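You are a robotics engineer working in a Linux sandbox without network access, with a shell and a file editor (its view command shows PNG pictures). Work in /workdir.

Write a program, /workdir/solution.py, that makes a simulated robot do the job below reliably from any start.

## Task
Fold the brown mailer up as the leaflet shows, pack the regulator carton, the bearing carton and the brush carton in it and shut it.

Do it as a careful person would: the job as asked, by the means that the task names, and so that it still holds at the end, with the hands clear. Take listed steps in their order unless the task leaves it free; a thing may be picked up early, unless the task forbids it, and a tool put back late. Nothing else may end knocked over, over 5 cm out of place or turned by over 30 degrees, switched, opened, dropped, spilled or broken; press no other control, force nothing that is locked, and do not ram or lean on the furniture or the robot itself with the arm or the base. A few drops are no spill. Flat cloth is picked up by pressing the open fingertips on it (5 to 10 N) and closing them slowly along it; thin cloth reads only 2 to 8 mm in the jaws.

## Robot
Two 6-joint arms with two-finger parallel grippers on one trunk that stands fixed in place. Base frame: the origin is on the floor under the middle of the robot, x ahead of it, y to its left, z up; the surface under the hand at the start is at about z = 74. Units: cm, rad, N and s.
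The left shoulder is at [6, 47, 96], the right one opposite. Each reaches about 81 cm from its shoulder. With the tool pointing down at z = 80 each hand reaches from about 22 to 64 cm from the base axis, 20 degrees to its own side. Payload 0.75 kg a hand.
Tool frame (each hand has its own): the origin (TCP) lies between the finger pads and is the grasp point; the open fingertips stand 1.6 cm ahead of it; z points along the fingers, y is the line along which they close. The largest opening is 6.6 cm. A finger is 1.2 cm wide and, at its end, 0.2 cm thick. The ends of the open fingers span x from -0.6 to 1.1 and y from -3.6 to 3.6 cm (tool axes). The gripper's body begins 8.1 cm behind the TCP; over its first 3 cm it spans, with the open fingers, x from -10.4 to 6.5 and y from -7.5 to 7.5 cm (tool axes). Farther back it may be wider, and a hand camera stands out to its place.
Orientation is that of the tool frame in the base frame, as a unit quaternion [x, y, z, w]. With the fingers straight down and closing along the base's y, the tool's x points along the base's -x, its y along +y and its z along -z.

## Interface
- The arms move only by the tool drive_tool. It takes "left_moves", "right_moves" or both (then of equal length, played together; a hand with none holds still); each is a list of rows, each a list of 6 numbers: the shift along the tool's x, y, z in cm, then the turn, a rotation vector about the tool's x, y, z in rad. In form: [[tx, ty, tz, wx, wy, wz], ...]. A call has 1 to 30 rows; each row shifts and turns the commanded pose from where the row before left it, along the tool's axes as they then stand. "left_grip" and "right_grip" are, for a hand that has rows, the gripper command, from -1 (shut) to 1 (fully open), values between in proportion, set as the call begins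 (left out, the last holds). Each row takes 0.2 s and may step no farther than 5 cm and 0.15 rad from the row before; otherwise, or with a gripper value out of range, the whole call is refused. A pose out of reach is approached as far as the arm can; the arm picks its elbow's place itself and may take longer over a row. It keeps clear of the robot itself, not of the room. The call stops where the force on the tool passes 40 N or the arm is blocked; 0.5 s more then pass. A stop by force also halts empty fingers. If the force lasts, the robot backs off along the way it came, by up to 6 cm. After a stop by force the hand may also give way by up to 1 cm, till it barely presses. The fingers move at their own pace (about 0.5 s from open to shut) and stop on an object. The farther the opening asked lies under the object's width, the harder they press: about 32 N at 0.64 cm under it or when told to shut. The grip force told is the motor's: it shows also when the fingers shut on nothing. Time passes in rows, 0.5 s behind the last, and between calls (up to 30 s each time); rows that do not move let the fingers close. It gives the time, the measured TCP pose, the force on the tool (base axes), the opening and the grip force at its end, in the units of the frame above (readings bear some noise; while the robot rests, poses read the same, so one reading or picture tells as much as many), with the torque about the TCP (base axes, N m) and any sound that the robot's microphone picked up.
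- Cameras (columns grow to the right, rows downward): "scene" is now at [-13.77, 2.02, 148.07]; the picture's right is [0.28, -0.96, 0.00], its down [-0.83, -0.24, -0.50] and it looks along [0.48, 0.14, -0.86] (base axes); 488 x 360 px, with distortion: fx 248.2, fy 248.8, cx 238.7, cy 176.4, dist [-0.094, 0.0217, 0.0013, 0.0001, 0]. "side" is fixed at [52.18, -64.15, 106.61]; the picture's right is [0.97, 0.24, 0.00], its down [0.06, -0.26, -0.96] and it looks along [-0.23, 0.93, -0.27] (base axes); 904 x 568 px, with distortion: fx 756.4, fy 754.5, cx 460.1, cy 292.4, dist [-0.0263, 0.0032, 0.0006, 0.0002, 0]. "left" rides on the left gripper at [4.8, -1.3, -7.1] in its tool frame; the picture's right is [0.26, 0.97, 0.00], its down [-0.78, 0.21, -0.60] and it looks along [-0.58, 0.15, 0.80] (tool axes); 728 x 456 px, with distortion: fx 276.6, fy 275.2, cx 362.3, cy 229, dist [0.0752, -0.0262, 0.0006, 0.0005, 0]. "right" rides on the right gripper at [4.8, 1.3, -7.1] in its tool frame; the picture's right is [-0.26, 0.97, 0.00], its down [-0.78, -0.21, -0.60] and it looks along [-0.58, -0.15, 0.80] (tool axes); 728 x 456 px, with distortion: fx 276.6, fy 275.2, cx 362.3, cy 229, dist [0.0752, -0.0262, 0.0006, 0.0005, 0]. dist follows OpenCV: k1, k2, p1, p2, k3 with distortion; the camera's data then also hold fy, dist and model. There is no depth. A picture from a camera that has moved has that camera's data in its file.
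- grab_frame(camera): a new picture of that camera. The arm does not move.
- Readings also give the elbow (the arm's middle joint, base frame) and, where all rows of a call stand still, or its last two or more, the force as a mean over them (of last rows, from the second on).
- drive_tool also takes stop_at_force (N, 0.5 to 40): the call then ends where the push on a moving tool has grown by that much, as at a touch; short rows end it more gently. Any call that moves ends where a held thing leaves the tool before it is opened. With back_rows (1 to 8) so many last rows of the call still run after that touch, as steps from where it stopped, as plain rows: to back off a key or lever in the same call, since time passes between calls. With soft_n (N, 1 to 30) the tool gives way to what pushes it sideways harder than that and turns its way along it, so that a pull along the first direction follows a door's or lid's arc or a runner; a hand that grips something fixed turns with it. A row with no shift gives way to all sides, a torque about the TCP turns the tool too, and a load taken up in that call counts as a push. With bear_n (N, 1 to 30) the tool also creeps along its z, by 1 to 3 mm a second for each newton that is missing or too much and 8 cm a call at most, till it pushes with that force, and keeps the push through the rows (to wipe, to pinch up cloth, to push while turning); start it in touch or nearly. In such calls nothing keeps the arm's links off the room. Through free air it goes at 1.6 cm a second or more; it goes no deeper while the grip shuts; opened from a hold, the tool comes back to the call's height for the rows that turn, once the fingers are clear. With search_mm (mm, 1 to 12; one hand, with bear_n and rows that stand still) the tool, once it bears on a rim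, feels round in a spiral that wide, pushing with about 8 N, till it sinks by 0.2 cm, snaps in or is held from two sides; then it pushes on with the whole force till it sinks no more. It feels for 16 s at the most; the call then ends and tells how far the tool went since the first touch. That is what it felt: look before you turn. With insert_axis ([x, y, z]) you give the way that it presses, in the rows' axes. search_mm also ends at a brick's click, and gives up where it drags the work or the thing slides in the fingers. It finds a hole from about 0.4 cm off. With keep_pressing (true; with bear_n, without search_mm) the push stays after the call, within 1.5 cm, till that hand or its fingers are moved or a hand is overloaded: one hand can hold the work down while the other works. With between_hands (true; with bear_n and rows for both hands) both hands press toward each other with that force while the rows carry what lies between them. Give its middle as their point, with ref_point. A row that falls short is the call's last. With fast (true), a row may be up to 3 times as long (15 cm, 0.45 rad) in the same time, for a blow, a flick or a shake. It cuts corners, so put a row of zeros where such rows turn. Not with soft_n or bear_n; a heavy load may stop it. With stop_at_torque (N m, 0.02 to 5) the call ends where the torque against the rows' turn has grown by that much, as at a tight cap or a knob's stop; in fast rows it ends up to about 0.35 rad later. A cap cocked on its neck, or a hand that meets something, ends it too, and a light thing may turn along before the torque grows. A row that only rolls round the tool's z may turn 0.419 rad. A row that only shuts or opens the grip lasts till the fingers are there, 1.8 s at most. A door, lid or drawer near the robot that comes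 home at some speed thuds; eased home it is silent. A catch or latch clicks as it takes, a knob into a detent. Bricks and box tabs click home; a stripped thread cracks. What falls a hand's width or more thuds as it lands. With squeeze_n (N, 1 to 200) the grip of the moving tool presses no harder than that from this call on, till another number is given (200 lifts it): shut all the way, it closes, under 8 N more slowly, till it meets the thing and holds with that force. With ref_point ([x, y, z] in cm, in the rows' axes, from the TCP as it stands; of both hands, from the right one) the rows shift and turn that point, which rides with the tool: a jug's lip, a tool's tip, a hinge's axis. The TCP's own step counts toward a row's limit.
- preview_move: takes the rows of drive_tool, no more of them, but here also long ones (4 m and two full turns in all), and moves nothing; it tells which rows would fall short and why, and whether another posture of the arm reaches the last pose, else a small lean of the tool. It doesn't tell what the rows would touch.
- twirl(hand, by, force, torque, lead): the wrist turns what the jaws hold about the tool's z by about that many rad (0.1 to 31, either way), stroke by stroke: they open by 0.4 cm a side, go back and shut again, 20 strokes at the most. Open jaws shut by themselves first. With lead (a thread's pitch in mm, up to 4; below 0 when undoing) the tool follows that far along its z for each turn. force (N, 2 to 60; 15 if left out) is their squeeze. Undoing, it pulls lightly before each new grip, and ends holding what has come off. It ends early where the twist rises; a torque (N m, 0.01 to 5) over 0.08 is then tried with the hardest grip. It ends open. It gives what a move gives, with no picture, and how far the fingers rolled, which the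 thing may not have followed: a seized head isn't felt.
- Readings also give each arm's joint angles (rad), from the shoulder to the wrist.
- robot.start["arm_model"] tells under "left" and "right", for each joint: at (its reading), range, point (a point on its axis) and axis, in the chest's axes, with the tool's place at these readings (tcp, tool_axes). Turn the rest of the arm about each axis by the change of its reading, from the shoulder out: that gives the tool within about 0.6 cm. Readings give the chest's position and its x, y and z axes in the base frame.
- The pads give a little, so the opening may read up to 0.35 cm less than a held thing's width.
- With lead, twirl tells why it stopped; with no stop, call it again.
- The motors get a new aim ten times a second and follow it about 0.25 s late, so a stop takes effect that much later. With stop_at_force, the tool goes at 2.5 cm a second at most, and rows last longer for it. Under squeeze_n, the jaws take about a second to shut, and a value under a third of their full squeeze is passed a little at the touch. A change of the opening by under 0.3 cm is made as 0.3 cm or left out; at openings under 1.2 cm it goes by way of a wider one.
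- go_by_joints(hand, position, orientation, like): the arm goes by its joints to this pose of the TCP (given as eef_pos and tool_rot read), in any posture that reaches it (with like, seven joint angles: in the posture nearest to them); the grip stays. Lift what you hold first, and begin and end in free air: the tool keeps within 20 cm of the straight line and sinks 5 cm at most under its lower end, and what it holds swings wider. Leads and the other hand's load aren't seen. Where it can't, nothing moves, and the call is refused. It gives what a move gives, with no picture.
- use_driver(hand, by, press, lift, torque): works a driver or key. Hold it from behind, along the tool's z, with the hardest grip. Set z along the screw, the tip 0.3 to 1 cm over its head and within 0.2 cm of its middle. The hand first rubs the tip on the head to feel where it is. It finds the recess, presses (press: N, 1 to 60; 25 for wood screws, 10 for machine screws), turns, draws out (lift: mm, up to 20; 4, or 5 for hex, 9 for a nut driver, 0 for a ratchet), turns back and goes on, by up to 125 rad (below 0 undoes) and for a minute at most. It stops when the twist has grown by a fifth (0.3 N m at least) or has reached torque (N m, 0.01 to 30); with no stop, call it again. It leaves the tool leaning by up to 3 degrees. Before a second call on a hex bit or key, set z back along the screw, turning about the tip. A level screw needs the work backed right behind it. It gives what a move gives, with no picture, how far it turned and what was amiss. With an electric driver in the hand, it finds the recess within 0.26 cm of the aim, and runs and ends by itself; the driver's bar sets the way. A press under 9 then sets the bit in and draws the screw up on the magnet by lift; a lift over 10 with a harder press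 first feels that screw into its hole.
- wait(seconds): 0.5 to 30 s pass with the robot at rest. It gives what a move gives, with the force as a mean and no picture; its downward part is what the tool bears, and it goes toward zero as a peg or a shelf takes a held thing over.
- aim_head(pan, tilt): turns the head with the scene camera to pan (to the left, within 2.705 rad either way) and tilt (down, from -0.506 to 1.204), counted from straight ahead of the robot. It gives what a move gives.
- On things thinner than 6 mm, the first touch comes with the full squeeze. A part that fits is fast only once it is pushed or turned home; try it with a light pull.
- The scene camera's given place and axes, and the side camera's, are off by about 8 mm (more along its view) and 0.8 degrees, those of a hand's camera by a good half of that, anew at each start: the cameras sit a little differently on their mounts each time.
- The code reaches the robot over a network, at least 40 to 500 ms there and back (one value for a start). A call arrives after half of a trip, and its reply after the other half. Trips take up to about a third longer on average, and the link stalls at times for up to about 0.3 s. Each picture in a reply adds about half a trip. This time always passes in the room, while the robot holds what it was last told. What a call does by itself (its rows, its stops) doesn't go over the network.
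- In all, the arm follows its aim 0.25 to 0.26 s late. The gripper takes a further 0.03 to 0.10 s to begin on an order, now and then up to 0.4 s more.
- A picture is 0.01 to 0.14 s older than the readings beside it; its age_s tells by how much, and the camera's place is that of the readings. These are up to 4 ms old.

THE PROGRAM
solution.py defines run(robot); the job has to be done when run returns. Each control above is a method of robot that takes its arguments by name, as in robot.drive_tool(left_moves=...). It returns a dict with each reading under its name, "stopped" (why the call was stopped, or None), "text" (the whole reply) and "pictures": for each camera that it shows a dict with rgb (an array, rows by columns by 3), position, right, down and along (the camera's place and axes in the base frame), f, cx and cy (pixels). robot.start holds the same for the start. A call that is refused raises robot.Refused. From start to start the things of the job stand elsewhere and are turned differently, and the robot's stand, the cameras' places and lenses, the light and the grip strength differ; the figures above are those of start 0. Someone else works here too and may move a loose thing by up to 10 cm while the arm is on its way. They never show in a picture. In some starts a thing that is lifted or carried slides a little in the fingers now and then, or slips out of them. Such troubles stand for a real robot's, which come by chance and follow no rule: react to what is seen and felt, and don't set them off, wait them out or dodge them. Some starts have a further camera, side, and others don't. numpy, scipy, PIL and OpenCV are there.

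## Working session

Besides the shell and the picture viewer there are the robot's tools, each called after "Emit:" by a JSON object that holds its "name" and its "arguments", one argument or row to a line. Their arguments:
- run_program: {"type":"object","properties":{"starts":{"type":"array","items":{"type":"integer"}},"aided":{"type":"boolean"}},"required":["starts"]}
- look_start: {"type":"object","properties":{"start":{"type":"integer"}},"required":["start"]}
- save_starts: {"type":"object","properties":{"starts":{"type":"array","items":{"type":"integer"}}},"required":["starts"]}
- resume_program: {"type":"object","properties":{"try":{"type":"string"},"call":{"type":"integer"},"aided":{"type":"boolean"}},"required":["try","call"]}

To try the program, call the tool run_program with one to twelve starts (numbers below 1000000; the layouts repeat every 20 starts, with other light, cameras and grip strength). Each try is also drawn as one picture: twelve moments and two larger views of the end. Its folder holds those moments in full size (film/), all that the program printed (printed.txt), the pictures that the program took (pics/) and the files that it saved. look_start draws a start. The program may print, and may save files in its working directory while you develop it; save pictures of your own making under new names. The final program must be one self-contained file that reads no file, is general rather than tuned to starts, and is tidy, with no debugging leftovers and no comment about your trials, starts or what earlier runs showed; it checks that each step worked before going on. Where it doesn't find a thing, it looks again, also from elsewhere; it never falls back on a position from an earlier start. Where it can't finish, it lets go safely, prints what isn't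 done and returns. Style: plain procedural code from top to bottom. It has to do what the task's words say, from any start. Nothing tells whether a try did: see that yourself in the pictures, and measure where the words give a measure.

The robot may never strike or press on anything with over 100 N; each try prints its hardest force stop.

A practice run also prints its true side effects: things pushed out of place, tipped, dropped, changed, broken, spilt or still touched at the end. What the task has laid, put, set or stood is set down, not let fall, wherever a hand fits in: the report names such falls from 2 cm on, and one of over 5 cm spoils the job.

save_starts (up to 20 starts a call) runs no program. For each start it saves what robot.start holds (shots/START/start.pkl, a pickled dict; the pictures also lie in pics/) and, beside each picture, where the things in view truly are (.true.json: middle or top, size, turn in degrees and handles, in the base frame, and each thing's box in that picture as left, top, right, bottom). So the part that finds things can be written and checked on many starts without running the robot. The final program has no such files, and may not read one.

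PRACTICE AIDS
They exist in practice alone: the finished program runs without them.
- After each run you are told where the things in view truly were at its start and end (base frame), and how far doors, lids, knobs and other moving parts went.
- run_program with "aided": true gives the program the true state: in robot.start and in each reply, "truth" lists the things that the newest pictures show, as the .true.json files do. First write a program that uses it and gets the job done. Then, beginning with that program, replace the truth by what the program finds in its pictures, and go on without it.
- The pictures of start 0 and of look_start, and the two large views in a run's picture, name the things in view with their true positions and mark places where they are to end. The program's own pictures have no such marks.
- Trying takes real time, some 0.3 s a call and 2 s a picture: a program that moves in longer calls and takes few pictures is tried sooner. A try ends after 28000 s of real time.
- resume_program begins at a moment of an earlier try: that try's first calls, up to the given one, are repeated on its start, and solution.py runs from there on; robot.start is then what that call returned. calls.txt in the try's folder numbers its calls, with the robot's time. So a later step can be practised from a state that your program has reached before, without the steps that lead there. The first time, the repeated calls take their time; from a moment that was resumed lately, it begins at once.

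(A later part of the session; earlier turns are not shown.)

```bash
cd /workdir; cat job.py; cat mot.py
```

```text
from pack import *
EARS = dict(backearL=10, backearR=10, frontearL=10, frontearR=10)
def stage_a(robot):
    survey(robot); S['bare'] = S['heights']; mark('v')
def stage_b(robot):
    clear_bench(robot); mark('c')
def stage_C(robot):
    if not tuck_in_reach(): shove(robot)
    mark('sh')
def stage_c(robot):
    for attempt in range(3):
        if lift_by_tuck(robot): return mark('k0')
        visit(robot, 'left', aside('left')); clear_bench(robot)
        if not tuck_in_reach(): shove(robot)
    raise Stuck('the tuck flap cannot be taken')
def stage_d(robot):
    carry_by_tuck(robot); mark('g0')
def stage_D(robot):
    lift_edges(robot); mark('g')
def stage_e(robot):
    hold_base(robot, 'right'); glance(robot, 'left', dict(back=6, lid=5, tuck=10)); overfold_back(robot); S['ang'].update(backearL=-26, backearR=-26, back=89); mark('d')
def stage_f(robot):
    glance(robot, 'left', dict(back=8, front=8, backearL=10)); fold_front(robot); S['ang'].update(frontearL=-6, frontearR=-6, front=82); mark('f')
def stage_g(robot):
    glance(robot, 'left', dict(back=6, front=6, backearL=10, frontearL=8))
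    push_ear(robot, 'left', 1); push_ear(robot, 'left', -1); S['ang'].update(back=78, front=68); mark('e2')
def stage_h(robot):
    glance(robot, 'left', dict(back=10, front=10, backearL=10, frontearL=10)); hold_front(robot, 'left'); let_go(robot, 'right', 8); S['ang'].update(front=88)
    glance(robot, 'right', dict(back=10, backearR=10, frontearR=10))
    push_ear(robot, 'right', 1); push_ear(robot, 'right', -1); S['ang'].update(back=66); mark('e4')
def stage_i(robot):
    glance(robot, 'right', dict(back=12, backearR=10, frontearR=10, innerR=6))
    raise_side(robot, 'right'); right_back(robot, 'right'); mark('rb')
def stage_j(robot):
    lock_side(robot, 'right'); S['ang'].update(back=90, front=90, backearR=90, frontearR=90); mark('s2')
def stage_k(robot):
    glance(robot, 'right'); hold_front(robot, 'right'); leave_front(robot, 'left'); glance(robot, 'left', dict(backearL=10, frontearL=10, innerL=6))
    raise_side(robot, 'left'); mark('s3')
def stage_l(robot):
    lock_side(robot, 'left'); S['ang'].update(TRAY); glance(robot, 'left'); mark('box')
def stage_m(robot):
    h = 'right'; visit(robot, 'left', aside('left')); p, R = tip(h); move(robot, {h: [(p, R)]})
    haul(robot, h, (local(p), rz(S['box'][2]).T @ R), [S['packing']], 0.25); leave_front(robot, h)
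    unsure(1.5, 0.1)
    for h in ('right', 'left'): glance(robot, h, dict(lid=5))
    mark('m')
def stage_n(robot):
    for kind in CARTONS: pack(robot, kind)
    mark('n')
def stage_o(robot):
    for h in ('right', 'left'): map_cartons(); travel(robot, h, at(V(sign(h) * 21, -2.5, 15), tool(h, 0, 28, 90)), 1); glance(robot, h, dict(lid=5, tuck=10))
    take_tuck(robot, 'left', S['ang']['tuck']); crease_tuck(robot, 'left'); mark('t')
def stage_p(robot):
    beside(robot, 'right'); fold_wing(robot, 'right', (1.0,)); take_tuck(robot, 'right', 45); leave_tuck(robot, 'left', 45); feel(robot, 'right', -6 * UP)
    fold_wing(robot, 'left', (1.0,)); mark('w2')
def stage_q(robot):
    dip_lid(robot, 'right'); leave_tuck(robot, 'right', 48, 30); S['ang'].update(lid=33, tuck=50); goto(robot, 'right', at(V(24, 2, 21), tool('right', 0, 40, 0))); hold_rim(robot, 'left'); mark('bs')
def stage_r(robot):
    shut(robot, 'right'); let_go(robot, 'left', 5); S['ang'].update(lid=90, tuck=90)
    for h in SIDE: visit(robot, h, at(V(sign(h) * 21, -2.5, 17), tool(h, 0, 28, 90)), 1)
    rep('end'); mark('z')
ORDER = dict(zip('start v c sh k0 g0 g d f e2 e4 rb s2 s3 box m n t w2 bs z'.split(), [globals()['stage_' + c] for c in 'abCcdDefghijklmnopqr'] + [None]))
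def go(robot, until='z'):
    if robot.start['time'] < 1: begin(robot); now = 'start'
    else: now = resume(robot)
    keys = list(ORDER)
    try:
        for k in keys[keys.index(now):keys.index(until)]: ORDER[k](robot)
    except Exception as e:
        if 'fake' in S: raise
        import traceback; note('FAILED', [(f.name, f.lineno) for f in traceback.extract_tb(e.__traceback__)][1:], repr(e)[:200])
import numpy as np, pickle, re
from kin import *
from scipy.optimize import least_squares
S = {}
STIFF = np.array([80., 280., 300., 40., 130., 20.])
SLACK = np.array([0.002, 0.010, 0.009, 0.005, 0.006, 0.004])
TABLE = 74.0
UP = np.array([0, 0, 1.])
OTHER = {'left': 'right', 'right': 'left'}
def V(*a): return np.array(a, float)
def unit(v):
    v = np.asarray(v, float); return v / np.linalg.norm(v)
def cs(a): return np.cos(np.radians(a)), np.sin(np.radians(a))
def turn(axis, a): return Rot.from_rotvec(np.radians(a) * unit(axis)).as_matrix()
def note(*a):
    if 'fake' in S and not S.get('talk'): return
    print(*[np.round(x, 2) if isinstance(x, (np.ndarray, float)) else x for x in a], file=S['file'], flush=True)
def keep(r):
    S['calls'] += 1; S['clicks'] = S.get('clicks', 0) + r.get('text', '').count('click')
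    if 'left_eef_pos' in r: S['r'] = {k: v for k, v in r.items() if k != 'pictures'}
    S.setdefault('pics', {}).update(r.get('pictures', {}))
    if 'truth' in r: S['T'].update({t['name'].replace('brown mailer', '').strip(): t for t in r['truth']})
    return r
def mark(name):
    S["stage"] = "after " + name
    if 'fake' in S: return
    note('MARK', name, S['calls'], 't', S['r']['time'], 'bent', round(S.pop('bent', 0), 1))
    pickle.dump({k: v for k, v in S.items() if k not in ('file', 'seen', 'pics')}, open(f'mark_{name}.pkl', 'wb'))
def restore(path):
    S.update(pickle.load(open(path, 'rb'))); S['file'] = open('log.txt', 'w')
def snap(tag):
    if 'fake' in S: S['fake'].check(tag)
    if 'fake' in S and tag in S['fake'].want: S['fake'].snap(tag)
def begin(robot):
    S.update(calls=-1, file=open('log.txt', 'w') if 'fake' not in S else None, T={}, ang={}, touching={}, moving=(), verbose=0); keep(robot.start)
    S['cmd'] = {h: pose(robot.start, h) for h in SIDE}
    S['off'] = {h: np.zeros(6) for h in SIDE}
    S['lead'] = {h: np.zeros(6) for h in SIDE}
    S['aim'] = {h: q_now(h) for h in SIDE}
    S['push'] = {h: np.zeros(3) for h in SIDE}
def q_now(h):
    q = joints(S['r'], h); p = fk(h, q)[0]
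    return q + np.linalg.pinv(jac(h, q, p)[:3], 0.05) @ (S['r'][h + '_eef_pos'] - p) + S['off'][h]
def tip_of(h, q):
    p, R = fk(h, q); return p + 1.6 * R[:, 2], R
def tip(h): return tip_of(h, q_now(h))
def aim(h): return (*tip_of(h, S['aim'][h]), S['push'][h])
def between(a, b, t):
    w = Rot.from_matrix(a[1].T @ b[1]).as_rotvec()
    fa, fb = [x[2] if len(x) > 2 else np.zeros(3) for x in (a, b)]
    return a[0] + (b[0] - a[0]) * t, a[1] @ Rot.from_rotvec(w * t).as_matrix(), fa + (fb - fa) * t
def steps(a, b, step, turn=0.105):
    fa, fb = [x[2] if len(x) > 2 else np.zeros(3) for x in (a, b)]
    return int(max(1, np.ceil(np.linalg.norm(b[0]-a[0]) / step + np.linalg.norm((fb - fa) * (1, 1, 0.5)) / 7), np.ceil(Rot.from_matrix(a[1].T @ b[1]).magnitude() / turn)))
class Stuck(ValueError): pass
def solve(h, t, near=None):
    low, high = Q_LOW + S['off'][h] + 0.02, Q_HIGH + S['off'][h] - 0.02
    q = ik(h, t[0] - 1.6 * t[1][:, 2], t[1], near)
    if q is not None and (q > low).all() and (q < high).all() and (near is None or abs(q - near).max() < 1): return q
    guess = near if near is not None else q if q is not None else ik(h, t[0] - 1.6 * t[1][:, 2] + 4 * unit(shoulder(h) - t[0]), t[1])
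    def miss(q):
        p, R = tip_of(h, q); return np.r_[p - t[0], 2 * Rot.from_matrix(R.T @ t[1]).as_rotvec()]
    fit = guess is not None and least_squares(miss, np.clip(guess, low, high), bounds=(low, high))
    if not fit or np.linalg.norm(fit.fun) > 0.36: raise Stuck(f'the {h} hand cannot reach {t[0].round(1)}')
    S['bent'] = max(S.get('bent', 0), np.linalg.norm(fit.fun) * 28.6)
    return fit.x
def move(robot, paths, grips={}, step=3.0, free=False, **opt):
    dense = {h: [aim(h)] for h in paths}
    for k in range(max(len(v) for v in paths.values())):
        ends = {h: (dense[h][-1], v[min(k, len(v)-1)]) for h, v in paths.items()}
        n = max(steps(a, b, step) for a, b in ends.values())
        for h, (a, b) in ends.items():
            dense[h] += [between(a, b, (i+1)/n) for i in range(n)]
    plan = {}
    for h, v in dense.items():
        q, lead = S['aim'][h], S['lead'][h]; plan[h] = [(q, lead, S['cmd'][h], None)]
        for t in v[1:]:
            q2 = solve(h, t, q); lead = np.clip(lead + 4 * (q2 - q), -SLACK, SLACK); q = q2
            plan[h].append((q, lead, fk(h, q + lead - S['off'][h] + jac(h, q, t[0])[:3].T @ t[2] / 100 / STIFF), t[2]))
    for i0 in range(0, len(v) - 1, 30):
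        args = dict(opt); S['rows'] = {}
        for h, v in plan.items():
            seg = [s[2] for s in v[i0:i0+31]]; S['rows'][h] = [s[0] for s in v[i0+1:i0+31]]
            args[h+'_moves'] = [[round(float(x), 5) for x in (*(a[1].T @ (b[0]-a[0])), *Rot.from_matrix(a[1].T @ b[1]).as_rotvec())] for a, b in zip(seg, seg[1:])]
            S['aim'][h], S['lead'][h], S['cmd'][h], S['push'][h] = v[i0 + len(seg) - 1]
            if h in grips: args[h+'_grip'] = grips[h]
        r = keep(robot.drive_tool(**args))
        extra = [l for l in r['text'].split('\n') if not re.match(r'stops so far|left_|right_|chest|head|time|(left|right) joints', l)]
        for h in [h for h in paths if S['verbose'] or extra or np.linalg.norm(tip(h)[0] - aim(h)[0]) > 1.2]: note(S['calls'], h[0], 'aim', local(aim(h)[0]), 'err', (tip(h)[0] - aim(h)[0]) @ rz(S['box'][2]), 'F', (r[h+'_contact_force'] @ rz(S['box'][2])).round(0), 'w', r[h+'_grip_width'], *[e[:110] for e in extra])
        if r['stopped'] or 'short by' in r['text']:
            for h in SIDE:
                if h in paths or S['push'][h].any(): S['aim'][h], S['cmd'][h], S['lead'][h], S['push'][h] = q_now(h), pose(r, h), np.zeros(6), np.zeros(3)
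            for h in paths:
                row = re.search(r'in row (\d+)', r['text'])
                if row and "row's line" in r['text']:
                    a, b = [s[2] for s in plan[h][i0 + int(row[1]) - 1:][:2]]
                    d = b[0] - a[0]
                    S['cmd'][h] = (a[0] + d * (d @ (pose(r, h)[0] - a[0])) / (d @ d + 1e-9), b[1])
            return False
    if free:
        for h in paths:
            S['cmd'][h] = between(S['cmd'][h], fk(h, q_now(h) - S['off'][h] + S['lead'][h]), 0.7)[:2]
    return True
def look(robot, c):
    return keep(robot.grab_frame(camera=c))['pictures'][c]
def local(p): return (p - V(*S['box'][:2], TABLE)) @ rz(S['box'][2])
def at(p, R, f=(0, 0, 0)):
    B = rz(S['box'][2]); return V(*S['box'][:2], TABLE) + B @ p, B @ R, B @ f
def sign(h): return -SIDE[h]
def tool(h, yaw, tilt, roll=0):
    s = sign(h); (c, n), (ct, st) = cs(yaw), cs(tilt)
    z, x = -V(s * c * st, n * st, ct), V(s * n, -c, 0)
    return np.column_stack([x, np.cross(z, x), z]) @ rz(np.radians(-s * roll))
def swing(h, t):
    a, b = S['aim'][h], solve(h, t)
    return [tip_of(h, a + (b - a) * k) for k in np.linspace(0, 1, 2 + int(np.abs(b - a).max() / 0.11))[1:]]
def lifted(t, d, back=0): return t[0] + UP * d - t[1][:, 2] * back, t[1]
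def feel(robot, h, force, shift=(0, 0, 0)):
    p, R = tip(h); S['aim'][h] = q_now(h); S['lead'][h] = np.zeros(6)
    return move(robot, {h: [(p + shift, R, np.asarray(force, float))]})
def rep(tag, *names):
    if 'fake' in S or '' not in S['T']: return note('   ', S['calls'], tag) if 'fake' not in S else None
    T = S['T']; m = T['']
    short = lambda n: ''.join(w[0] for w in n.split())
    note('   ', S['calls'], tag, m['centre'], m['yaw'], m['tilt'], ' '.join(f"{short(n)}={t['now']}" for n, t in T.items() if 'now' in t and abs(t['now']) > 0.25 and (not names or any(k in n for k in names))))
def true_box():
    if 'fake' in S: return
    T = S['T']; ax = T['right outer wall']['axis']; a, b = V(*T['right outer wall']['pivot']), V(*T['left outer wall']['pivot'])
    yaw = np.arctan2(*(a - b)[1::-1]); S['box'] = V(*T['']['centre'][:2], np.radians(T['']['yaw']) if abs(np.degrees(yaw) - T['']['yaw']) > 0.7 else yaw)
def resume(robot):
    if 'fake' in S: return
    import glob
    key = lambda r: np.r_[r['left_eef_pos'], r['right_eef_pos']]
    for f in sorted(glob.glob('/workdir/runs/*/mark_*.pkl'), reverse=True):
        s = pickle.load(open(f, 'rb'))
        if abs(s['r']['time'] - robot.start['time']) < 3 and abs(key(s['r']) - key(robot.start)).max() < 0.06:
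            restore(f); note('resumed', f); return f.split('mark_')[1][:-4]
    raise ValueError('no mark')
```

```bash
cd /workdir; cat steps.py
```

```text
from mot import *
from geo import *
U_, V_ = V(1, 0, 0), V(0, 1, 0)
BACK, FRONT = V(0, 5.65, 0.15), V(0, -5.65, 0.15)
LIDS = ('back', 'lid', 'wingL', 'tuck', 'wingR', 'backearL', 'backearR')
def goto(robot, h, t, grip=None):
    move(robot, {h: swing(h, t)}, {} if grip is None else {h: grip}, step=4.0, free=True)
def jaws(w): return min(1.0, w / 3.3 - 1)
def hold(robot, h, u, v, R, force=32):
    S['touching'][h] = ('base',)
    move(robot, {h: [at(V(u, v, 3), R), at(V(u, v, 1.2), R)]}, {h: -1}, free=True)
    move(robot, {h: [at(V(u, v, 0.5), R, (0, 0, -8))]}, step=0.4)
    feel(robot, h, -UP * force)
def let_go(robot, h, up=3):
    move(robot, {h: [tip(h), lifted(tip(h), up)]}, free=True); S['touching'][h] = ()
def leaning(out, tilt, mount, aside=0):
    c, s = cs(tilt); z = -(out * s + UP * c); x = np.cross(UP, out); x = -x * np.sign(x @ mount)
    return turn(np.cross(UP, -x), aside) @ np.column_stack([x, np.cross(z, x), z])
def across(R, out): return -R[:, 1] * np.sign(R[:, 1] @ out)
def swung(t, hinge, axis, a):
    M = turn(axis, a); return hinge + M @ (t[0] - hinge), M @ t[1]
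def width(h): return S['r'][h + '_grip_width']
def fold_over(robot, h, edge, out, length, R, w, upto, late=np.eye(3)):
    centre = edge + across(R, out) * w / 2
    move(robot, {h: [at(centre + 0.9 * out + 0.1 * UP, R, -3 * UP)]}, step=0.45); feel(robot, h, -4 * UP)
    base = edge + UP * (local(tip(h)[0])[2] - centre[2])
    def way(a, away=0):
        c, s = cs(a); f = np.interp(a, (30, 60), (4, 0)) * (away == 0); r = length + away - np.interp(a, (0, 40, 80), (0.4, 0.7, 1.3))
        off = np.interp(a, (40, 90), (0, 0.2)); M = between((base, np.eye(3)), (base, late), np.interp(a, (80, 140), (0, 1)))[1]
        return at(base + out * (r * c + off * s - length) + UP * (r * s - off * c + 0.2 * (1 - c)) + M @ across(R, out) * w / 2, M @ R, -f * out)
    move(robot, {h: [(*way(0)[:2], way(0)[2] - 4 * UP)] + [way(a) for a in (8, 16, 24, 32, 40)]}, step=0.5); rep('40')
    move(robot, {h: [way(a) for a in np.linspace(40, upto, 2 + int((upto - 40) / 9))[1:]]}, step=1.2); rep(upto)
    return way
def on_wall(side, a, r, u, off):
    c, s = cs(a)
    return V(u, side * (5.65 + r * c + off * s), 0.15 + r * s - off * c)
def descend(robot, h, t, heights, grip=None):
    for z in heights: move(robot, {h: [lifted(t, z)]}, {} if grip is None else {h: grip}, step=1.0, free=True)
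    note('   down', (tip(h)[0] - lifted(t, z)[0]) @ rz(S['box'][2]))
def normal(side, a): return V(0, -side * cs(a)[1], cs(a)[0])
def crease(robot, h, side, goal):
    for force in (14, 22, 28) + (31,) * 10:
        p = local(tip(h)[0]); a = np.degrees(np.arctan2(p[2] - 0.35, side * p[1] - 5.65))
        if a > goal: break
        feel(robot, h, rz(S['box'][2]) @ normal(side, a) * force)
        assert np.linalg.norm(local(tip(h)[0]) - p) < 1.5
        rep(f"{force} {a:.0f} {local(tip(h)[0]).round(1)} F {S['r'][h + '_contact_force']}", 'front', 'back')
def overfold_back(robot, top=156):
    h = 'left'
    way = lambda a, r, tilt, u=-4.5, off=0.6: at(on_wall(1, a, r, u, off), tool(h, np.interp(a, (35, 80), (3, 12)), tilt, 90), normal(1, a) * np.clip(a - 55, 0, 120) * 0.27 / r)
    first = S['ang']['back'] - 2; behind = on_wall(1, first, 18, -4.5, 0)[1] + 4
    goto(robot, h, at(V(-7, 5, 27), tool(h, 0, 60, 90)), -1); move(robot, {h: [at(V(-4.5, behind, 26), tool(h, 0, 72, 90)), at(V(-4.5, behind, 19), tool(h, 0, 76, 90)), way(first, 17, 78, off=2.5)]}, free=True); S['moving'] = LIDS
    path = [(65, 17, 78), (80, 17, 80), (95, 17, 80), (108, 17, 72), (120, 16, 62), (130, 13, 52), (136, 9.5, 40), (141, 6.8, 30)]
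    move(robot, {h: [way(first, 17, 78)] + [way(*p) for p in path]}, step=2); rep('152'); S['ang'].update(back=152); snap('d1')
    move(robot, {h: [way(147, 6.5, 25, off=0.35)]}, step=0.5); crease(robot, h, 1, 153); rep('top'); S['ang'].update(back=top); snap('d2')
    move(robot, {h: [tip(h)] + [way(*p) for p in path[:0:-1]] + [way(72, 17, 78), way(72, 21, 70, -11, 2)]}, step=2, free=True); rep('free')
    S['ang'].update(back=85); S['moving'] = (); move(robot, {h: [at(V(-17, 2, 23), tool(h, 0, 50, 90))]}, free=True)
def fold_front(robot, top=156):
    h = 'left'; R = leaning(-V_, 5, -U_); edge = V(4, -12.55, 0)
    goto(robot, h, at(V(-20, -6, 20), tool(h, 0, 20, 60))); goto(robot, h, at(V(-12, -9, 14), R)); goto(robot, h, at(V(4, -9, 8), R))
    S['moving'] = ('front', 'frontearL', 'frontearR')
    way = fold_over(robot, h, edge, -V_, 6.9, R, 6.0, 110); S['ang'].update(front=110); snap('f0')
    move(robot, {h: [way(a) for a in range(100, 49, -10)] + [lifted(way(45), 6)]}, free=True); rep('free'); S['ang'].update(front=52)
    R = leaning(-V_, 12, -U_); way = lambda a, r=6.0, off=0.5: at(on_wall(-1, a, r, 4, off), R, normal(-1, a) * np.clip(a - 50, 0, 120) * 0.27 / r)
    goto(robot, h, at(V(4, -13, 9), R), -1)
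    move(robot, {h: [at(V(4, -13, 3), R), at(V(4, -11.2, 3), R), at(V(4, -9.6, 4.6), R)] + [way(a) for a in range(80, 141, 10)]}, step=1.5); rep('150')
    move(robot, {h: [way(148, off=0.3)]}, step=0.5); crease(robot, h, -1, 146); rep('top'); S['ang'].update(front=top); snap('f1')
    move(robot, {h: [tip(h)] + [way(a) for a in range(140, 69, -10)] + [at(V(4, -10, 10), R)]}, step=1.5, free=True); rep('free'); S['ang'].update(front=85); S['moving'] = ()
def on_ear(h, side, e, r, off, z):
    c, n = cs(e)
    return V(sign(h) * (8.5 + r * c + off * n), side * (5.8 - r * n + off * c), z)
def push_ear(robot, h, side, top=160):
    name = ('back' if side > 0 else 'front') + 'ear' + h[0].upper(); S['moving'] = (name,); wall = name[:-4]
    def way(e, r=4.3, off=0.75):
        f = lambda *y: np.interp(e, (30, 90, 120, 160), y)
        R = tool(h, f(5, -10, -14, -15), 58, 76) if side > 0 else tool(h, f(-20, -10, 0, 8), f(48, 54, 57, 54), f(60, 75, 80, 100))
        z = 3.4 if side > 0 else 2.9
        return at(on_ear(h, side, e, r, off, z) + V_ * side * z * f(0.1, 0.12, 0.25, 0.4), R, -V(sign(h) * cs(e)[1], side * cs(e)[0], 0) * np.interp(e, (0, 155), (0, 2.5)))
    goto(robot, h, lifted(way(-20 * (side > 0), 12, 1), 5), -1)
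    first = -42 if side > 0 else -20
    move(robot, {h: [way(first, 8, 1.5) if side > 0 else way(0, 9, 3.6), way(first, 4.4, 1.5)]}); snap(name + '0')
    for part in ((first, first / 2, 0, 15, 30), (45, 60, 75, 90), (105, 120, 135), (145, top)):
        move(robot, {h: [way(e) for e in part]}, step=1.0); rep(part[-1], wall); S['ang'][name] = part[-1]; snap(name + str(part[-1]))
    move(robot, {h: [way(e) for e in (140, 120, 100, 80)] + [lifted(way(80, 4, 9), 3)]}, step=1.5, free=True); rep('free', wall); S['ang'][name] = 88; S['moving'] = ()
def home(robot, h, grip=None):
    goto(robot, h, at(V(sign(h) * 22, -3, 14), tool(h, 0, 12, 90)), grip)
def hold_front(robot, h, u=5.0, force=18):
    s = sign(h); R = leaning(-V_, 0, s * U_, 0); R = turn(V_, s * 17) @ R; p = V(s * u, -5.65, 4.8); S['touching'][h] = ('front',)
    lean = -3.4 * cs(S['ang']['front'])[0]
    goto(robot, h, at(p + V(s * 2, lean, 9), R), jaws(6))
    move(robot, {h: [at(p + V(0, lean, 0), R)]}, free=True)
    move(robot, {h: [at(p, R)] * 6}, {h: -1}); rep(f'held {width(h)}')
    feel(robot, h, -UP * force); rep('pressed')
def scoop(robot, h, hinge, out, length, R, first, depth=2.6):
    edge = lambda a, spare: at(hinge + out * (length * cs(a)[0] + spare - 3.3) + UP * max(0.6, length * cs(a)[1] - drop), R)
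    drop = np.clip(length * cs(first)[1] - 0.6, 0.8, 1.6); goto(robot, h, lifted(edge(first, 1.0), 6), 1); descend(robot, h, edge(first, 1.0), (2, 0))
    move(robot, {h: [edge(a, np.interp(a, (50, 76), (-0.5, 0.2))) for a in np.linspace(first, 76, 9)]}, step=0.7); rep('scooped')
    t = at(hinge + UP * (length - depth), R)
    move(robot, {h: [at(hinge + UP * (length - drop - 0.3), R), t]}, {h: jaws(2.4)}, step=0.7); rep('astride')
    move(robot, {h: [t] * 4}, {h: -1}); rep(f'pinch {width(h)} {local(tip(h)[0]).round(1)}')
    if 'fake' in S or 0.05 < width(h) < 0.6: return True
    move(robot, {h: [tip(h)] * 3 + [lifted(tip(h), 5)]}, {h: 1}, free=True); return False
def raise_side(robot, h):
    s = sign(h); out = s * U_; N = h[0].upper(); S['moving'] = ('outer' + N, 'top' + N, 'inner' + N); R = turn(U_, 9) @ leaning(out, 0, -V_)
    spot = lambda u, z: at(V(s * u, -1.4, z), R); held = lambda a: spot(8.82 + 7.58 * cs(a)[0], 4.33 + 7.58 * cs(a)[1])
    if not any(scoop(robot, h, V(s * 16.4, -1.4, 0.15), out, 6.78, R, S['ang']['inner' + N]) for attempt in range(3)): raise ValueError('no side')
    move(robot, {h: [held(a) for a in (10, 25, 40, 55, 70, 80, 90)]}, step=1); rep('90', 'wall', 'ear'); snap('s0')
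    move(robot, {h: [held(a) for a in (75, 60, 45)]}, step=1)
    move(robot, {h: [held(45)] * 3 + [spot(16.2, 15)]}, {h: 1}, free=True); rep('free', 'wall', 'ear')
    S['ang'].update({'outer' + N: 40, 'top' + N: 2, 'inner' + N: 28}); S['moving'] = ()
def iron(robot, h):
    s = sign(h); N = h[0].upper(); parts = ('outer' + N, 'top' + N, 'inner' + N)
    def way(u, z, tilt=88, f=0):
        R = tool(h, -9, tilt, 90)
        return at(V(s * u, -1.2, z) - R @ V(1.7, 0, -2.4), R, f * V(-s * (tilt - 58) / 110, 0, -1))
    say = lambda t: rep(f"{t} {local(tip(h)[0]).round(1)} {(S['r'][h + '_contact_force'] @ rz(S['box'][2])).round(0)}", 'wall', 'ear')
    goto(robot, h, way(24, 13, 70), -1); S['moving'] = parts
    move(robot, {h: [way(22, 8.5, 82), way(16, 9), way(12, 9.3), way(9.2, 8.9)]}, step=1.2, free=True); say('first'); S['ang'].update(zip(parts, (90, 10, 55))); snap('i0')
    for u, z, tilt, f in ((8.7, 7.9, 88, 6), (8.5, 7.3, 86, 29), (8.5, 7.2, 70, 27), (8.5, 7.2, 60, 24)): move(robot, {h: [way(u, z, tilt, f)]}, step=0.4); say(f'iron {f}')
    S['ang'].update(zip(parts, (90, 90, 45))); snap('i1')
    move(robot, {h: [way(8.5, 8, 58), way(11, 10.5, 58), way(17, 13.5, 55), way(24, 15, 50)]}, step=2, free=True); rep('free', 'wall', 'ear')
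    S['ang'].update(zip(parts, (50, 45, 42))); S['moving'] = ()
def roll_side(robot, h):
    s = sign(h); out = s * U_; N = h[0].upper(); parts = ('outer' + N, 'top' + N, 'inner' + N)
    def way(u, z, tilt, w=6.6, f=(0, 0, 0)):
        R = tool(h, 0, tilt, 178)
        return at(V(s * u, -2.4, z) - across(R, out * cs(tilt)[0] - UP * cs(tilt)[1]) * w / 2, R, f)
    say = lambda t: rep(f"{t} w {width(h)} {S['r'][h + '_finger_force']} {local(tip(h)[0]).round(1)}", 'wall', 'ear')
    goto(robot, h, at(V(s * 24, -3, 17), tool(h, 0, 20, 120))); goto(robot, h, way(18, 13, 17), 1); S['moving'] = parts
    move(robot, {h: [way(16, 11, 17), way(13, 9.6, 17), way(9, 8.8, 17)]}, step=1.2, free=True); say('first'); snap('r0')
    move(robot, {h: [way(5, 7.4, 17), way(3.6, 6.6, 17)]}, step=0.8); say('flat'); S['ang'].update(zip(parts, (90, 55, 55))); snap('r1')
    for u, z, tilt, w in ((3.6, 5.8, 12, 5.7), (4.2, 3.6, 6, 4.8), (5.0, 2.3, 2, 4.0), (5.8, 1.6, 0, 3.2)):
        move(robot, {h: [way(u, z, tilt, w)] * 2}, {h: jaws(w)}, step=0.7); say(w)
    z = local(tip(h)[0])[2]
    move(robot, {h: [way(7.0, z + 0.2, 0, 2.0), way(7.9, z + 0.5, 0, 1.0), way(7.9, z + 0.7, 0, 1.0)]}, {h: -1}); say('shut')
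    move(robot, {h: [way(7.9, z + 0.7, 0, 1.0)] * 2}); say('wait')
    S['ang'].update(zip(parts, (90, 90, 90))); snap('r4')
    move(robot, {h: [way(7.9, z + 0.7, 0, 1.0)] * 3}, {h: -1}, squeeze_n=8); say('eased')
    for dz in (0.2, -0.3, -0.8):
        move(robot, {h: [way(7.9, z + dz, 0, 1.0, -UP * 8)]}, step=0.3); say('down')
        if S['clicks'] >= 2: break
    move(robot, {h: [way(7.9, 2.2, 0, 1)] * 3}, {h: jaws(3.5)}, squeeze_n=200); say('opened')
    move(robot, {h: [way(7.9, 6, 0, 1), at(V(s * 8.4, -2.2, 10), turn(U_, 9) @ tool(h, 0, 0, 178))]}, free=True); rep('free'); S['moving'] = ()
def right_back(robot, h, top=94):
    way = lambda a, u=5.0: at(on_wall(1, a, 20.5, sign(h) * u, 0.6), tool(h, np.interp(a, (50, 80), (-8, 10)), 82, 90), normal(1, a) * np.clip(a - 60, 0, 120) * 0.012)
    goto(robot, h, at(V(sign(h) * 24, 4, 22), tool(h, 0, 45, 90)), -1); goto(robot, h, way(52, 15)); S['moving'] = LIDS
    move(robot, {h: [way(52)] + [way(a) for a in (60, 75, 88, top)]}, step=2); rep('pushed'); S['ang'].update(back=90)
    move(robot, {h: [way(88), way(76), way(70), way(70, 15)]}, step=2, free=True); rep('free', 'wall'); S['ang'].update(back=85); S['moving'] = ()
    goto(robot, h, at(V(sign(h) * 24, 2, 22), tool(h, 0, 45, 90)))
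def lock_side(robot, h):
    S['clicks'] = 0; N = h[0].upper()
    for step in (iron, roll_side) * 3 + (iron,):
        step(robot, h)
        if S['clicks'] >= 2 or 'fake' in S and step is roll_side: return S['ang'].update({n + N: 90 for n in ('outer', 'top', 'inner', 'frontear', 'backear')})
    raise ValueError(f'the {h} wall does not lock')
def leave_front(robot, h):
    t = tip(h); move(robot, {h: [t] * 3 + [lifted(t, 0, 6)]}, {h: jaws(3)}, free=True); S['touching'][h] = (); rep('left alone')
def on(name, p, R, f=(0, 0, 0), **ang):
    M, t = fold(name, {'back': 90, **ang}); return at(M @ p + t, M @ R, f)
def on_tuck(h, t, u=4.5, f=(0, 0, 0), a=0):
    return on('tuck', V(sign(h) * u, 26.7, 0.15), leaning(sign(h) * U_, 90, -V_), f, tuck=t, lid=a)
def beside(robot, h, grip=None):
    goto(robot, h, at(V(sign(h) * 22, 2, 19), tool(h, 0, 50, 90)), grip)
def take_tuck(robot, h, t):
    goto(robot, h, at(V(sign(h) * 24, 2, 21), tool(h, 0, 40, 0)), 1); goto(robot, h, on_tuck(h, t, 16)); S['moving'] = LIDS
    move(robot, {h: [on_tuck(h, t)]}, free=True); move(robot, {h: [on_tuck(h, t)] * 5}, {h: -1}); rep(f'tuck {width(h)}', 'lid', 'tuck')
def crease_tuck(robot, h):
    for part in ((45, 60, 75, 90), (100, 112, 120), (90, 70, 45)):
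        move(robot, {h: [on_tuck(h, t, f=-6 * UP) for t in part]}, step=1); rep(part[-1], 'lid', 'tuck'); S['ang']['tuck'] = part[-1]; snap(f't{part[-1]}')
def dip_lid(robot, h):
    S['moving'] = LIDS
    for part in ((8, 16), (24, 32), (40, 50), (58, 66), (50, 40, 30)):
        move(robot, {h: [on_tuck(h, 48, f=-3 * UP, a=a) for a in part]}, step=1); rep(f"{part[-1]} {S['r'][h + '_contact_force']}", 'lid', 'tuck'); S['ang']['lid'] = part[-1]; snap(f'a{part[-1]}')
def leave_tuck(robot, h, t, a=0):
    move(robot, {h: [on_tuck(h, t, a=a)] * 3 + [on_tuck(h, t, 17, a=a)]}, {h: jaws(4)}, free=True); rep('left tuck', 'lid', 'tuck')
def fold_wing(robot, h, lasts=(1.9,)):
    s = sign(h); N = 'wing' + h[0].upper(); R = leaning(s * U_, 90, V_); S['moving'] = (N,)
    def way(a, w=6.6, d=4.7, off=0.3):
        c, n = cs(a); return on('lid', V(s * (7.7 + d * c + off * n), 19.0, 0.15 + d * n - off * c - w / 2), R)
    say = lambda t: rep(f"{t} w {width(h)} {S['r'][h + '_finger_force']} {local(tip(h)[0]).round(1)}", 'lid', 'tuck')
    goto(robot, h, way(-10, d=12), 1); move(robot, {h: [way(-22)]}, free=True); snap('w0')
    for part in ((-10, 0, 15, 30), (45, 60, 75), (90, 105, 118)):
        move(robot, {h: [way(a) for a in part]}, step=0.8); say(part[-1]); S['ang'][N] = part[-1]
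    snap('w1')
    for a, w in ((122, 4.9), (135, 3.9), (147, 3.0)):
        move(robot, {h: [way(a, w)] * 2}, {h: jaws(w)}, step=0.7); say(a)
    for w in lasts:
        end = on('lid', V(s * 3.2, 19.0, w / 2), R)
        move(robot, {h: [end] * 3}, {h: jaws(w)}); say('squeezed'); S['ang'][N] = 160; snap('w2')
        move(robot, {h: [way(135), way(110), way(90), way(75)]}, {h: 1}, step=1); say('back')
        if w != lasts[-1]: move(robot, {h: [way(90), way(105), way(118), way(130)]}, step=1)
    move(robot, {h: [way(20, d=12)]}, free=True); S['ang'][N] = 92; S['moving'] = ()
def pointing(back, mount):
    z = -unit(back); x = -unit(mount - z * (mount @ z)); return np.column_stack([x, np.cross(z, x), z])
def track(robot, h, path, step=0.8, most=2.0, say=None):
    extra = np.zeros(3)
    for t in path:
        move(robot, {h: [(t[0] + extra, *t[1:])]}, step=step); miss = t[0] - tip(h)[0]
        extra = extra + 0.8 * miss; extra *= min(1, most / (np.linalg.norm(extra) + 1e-9))
        if say: rep(f"{local(tip(h)[0]).round(1)} miss {(miss @ rz(S['box'][2])).round(1)} F {S['r'][h + '_contact_force']}", *say)
def shut(robot, h):
    s = sign(h); S['moving'] = ('lid', 'tuck', 'wingL', 'wingR'); w = 4.0; far = 3.4
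    spot = lambda n, v, a, t, off=0.15: (lambda M, d: M @ V(0, v, -off) + d)(*fold(n, dict(back=90, lid=a, tuck=t)))
    fork = lambda lean: turn(U_, lean) @ tool(h, 0, 20, 90)
    def way(a, t, off=0.15):
        c, n = cs(t); front = spot('tuck', 23.51 + far, a, t, off)
        d = spot('lid', 23.51 - np.sqrt(w ** 2 - (far * n) ** 2) + far * c, a, t) - front
        lean = max(0, np.degrees(np.arctan2(d[2], d[1])))
        return at(front + V(0, *cs(lean)) * w / 2, fork(lean))
    goto(robot, h, at(V(s * 14, -3, 22), fork(0)), jaws(w)); goto(robot, h, way(33, 43, 3))
    track(robot, h, [way(*p) for p in ((33, 43, 1), (33, 48), (33, 66), (35, 84), (38, 100), (42, 110), (47, 116), (54, 117), (62, 116), (70, 113))], say=('lid', 'tuck'))
    S['ang'].update(lid=70, tuck=113); snap('c70'); S['ang'].update(tuck=105)
    top = lambda a, lean, w, f=0: at(spot('lid', 20.0, a, 0) - V(0, *cs(lean)) * w / 2, fork(lean), -UP * f)
    move(robot, {h: [top(70, 12, 4)]}, step=0.7); rep('up', 'lid', 'tuck')
    move(robot, {h: [top(72, 0, 6.6)]}, {h: 1}, step=0.7); rep('open', 'lid', 'tuck')
    for a in (80, 87, 92):
        move(robot, {h: [top(a, 0, 6.6, 3)]}, step=0.5); rep(f"{a} {S['r'][h + '_contact_force']}", 'lid', 'tuck'); S['ang'].update(lid=a)
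    move(robot, {h: [top(94, 0, 6.6, 12)]}, step=0.3); rep(f"pressed {local(tip(h)[0]).round(1)} {S['r'][h + '_contact_force']}", 'lid', 'tuck')
    let_go(robot, h, 5); rep('free', 'lid', 'tuck')
def hold_rim(robot, h):
    s = sign(h); R = tool(h, -5, 58, 90); S['touching'][h] = tuple(n + h[0].upper() for n in ('outer', 'top', 'inner', 'frontear', 'backear'))
    goto(robot, h, at(V(s * 18, -1, 13), R), -1)
    track(robot, h, [at(V(s * 10.5, -1, 9), R), at(V(s * 8.4, -1, 8.3), R), at(V(s * 8.3, -1, 8.0), R)], step=1.5, say=('lid',))
    move(robot, {h: [(aim(h)[0] - 0.6 * UP, aim(h)[1], -5 * UP)]}, step=0.3)
    feel(robot, h, rz(S['box'][2]) @ V(-s * 3, 0, -16)); rep(f'rim {local(tip(h)[0]).round(2)}', 'lid')
def rock(robot, h, edge, out, mount, upto=48, aside=0):
    R = leaning(out, 2.4, mount, aside); axis = np.cross(out, UP); p = edge + 0.5 * out + across(R, out) * 3.3
    descend(robot, h, at(p, R), (3, 1.9, 1.0), 1)
    move(robot, {h: [at(p + 0.1 * UP, R, -4 * UP)]}, step=0.45); feel(robot, h, -17 * UP)
    level = local(tip(h)[0]), R; heel = level[0] + across(R, out) * 3.45
    way = lambda a: at(*swung(level, heel, axis, a), -17 * UP - 3 * out)
    move(robot, {h: [aim(h)] * 3}, {h: -1}, squeeze_n=13); rep(f"squeezed {(level[0] - p).round(2)} w {width(h)} {S['r'][h + '_finger_force']}")
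    move(robot, {h: [way(a) for a in np.linspace(0, upto, 13)[1:]]}); gripped = width(h) > 5.2
    rep(f"{upto} {(local(tip(h)[0]) - local(way(upto)[0])).round(2)} w {width(h)} {S['r'][h + '_finger_force']}")
    move(robot, {h: [way(upto)[:2]] * 2 + [lifted(way(upto), 2.5), at(p + 6 * UP, R)]}, {h: 1}, squeeze_n=200, free=True); rep('set')
    return gripped
```

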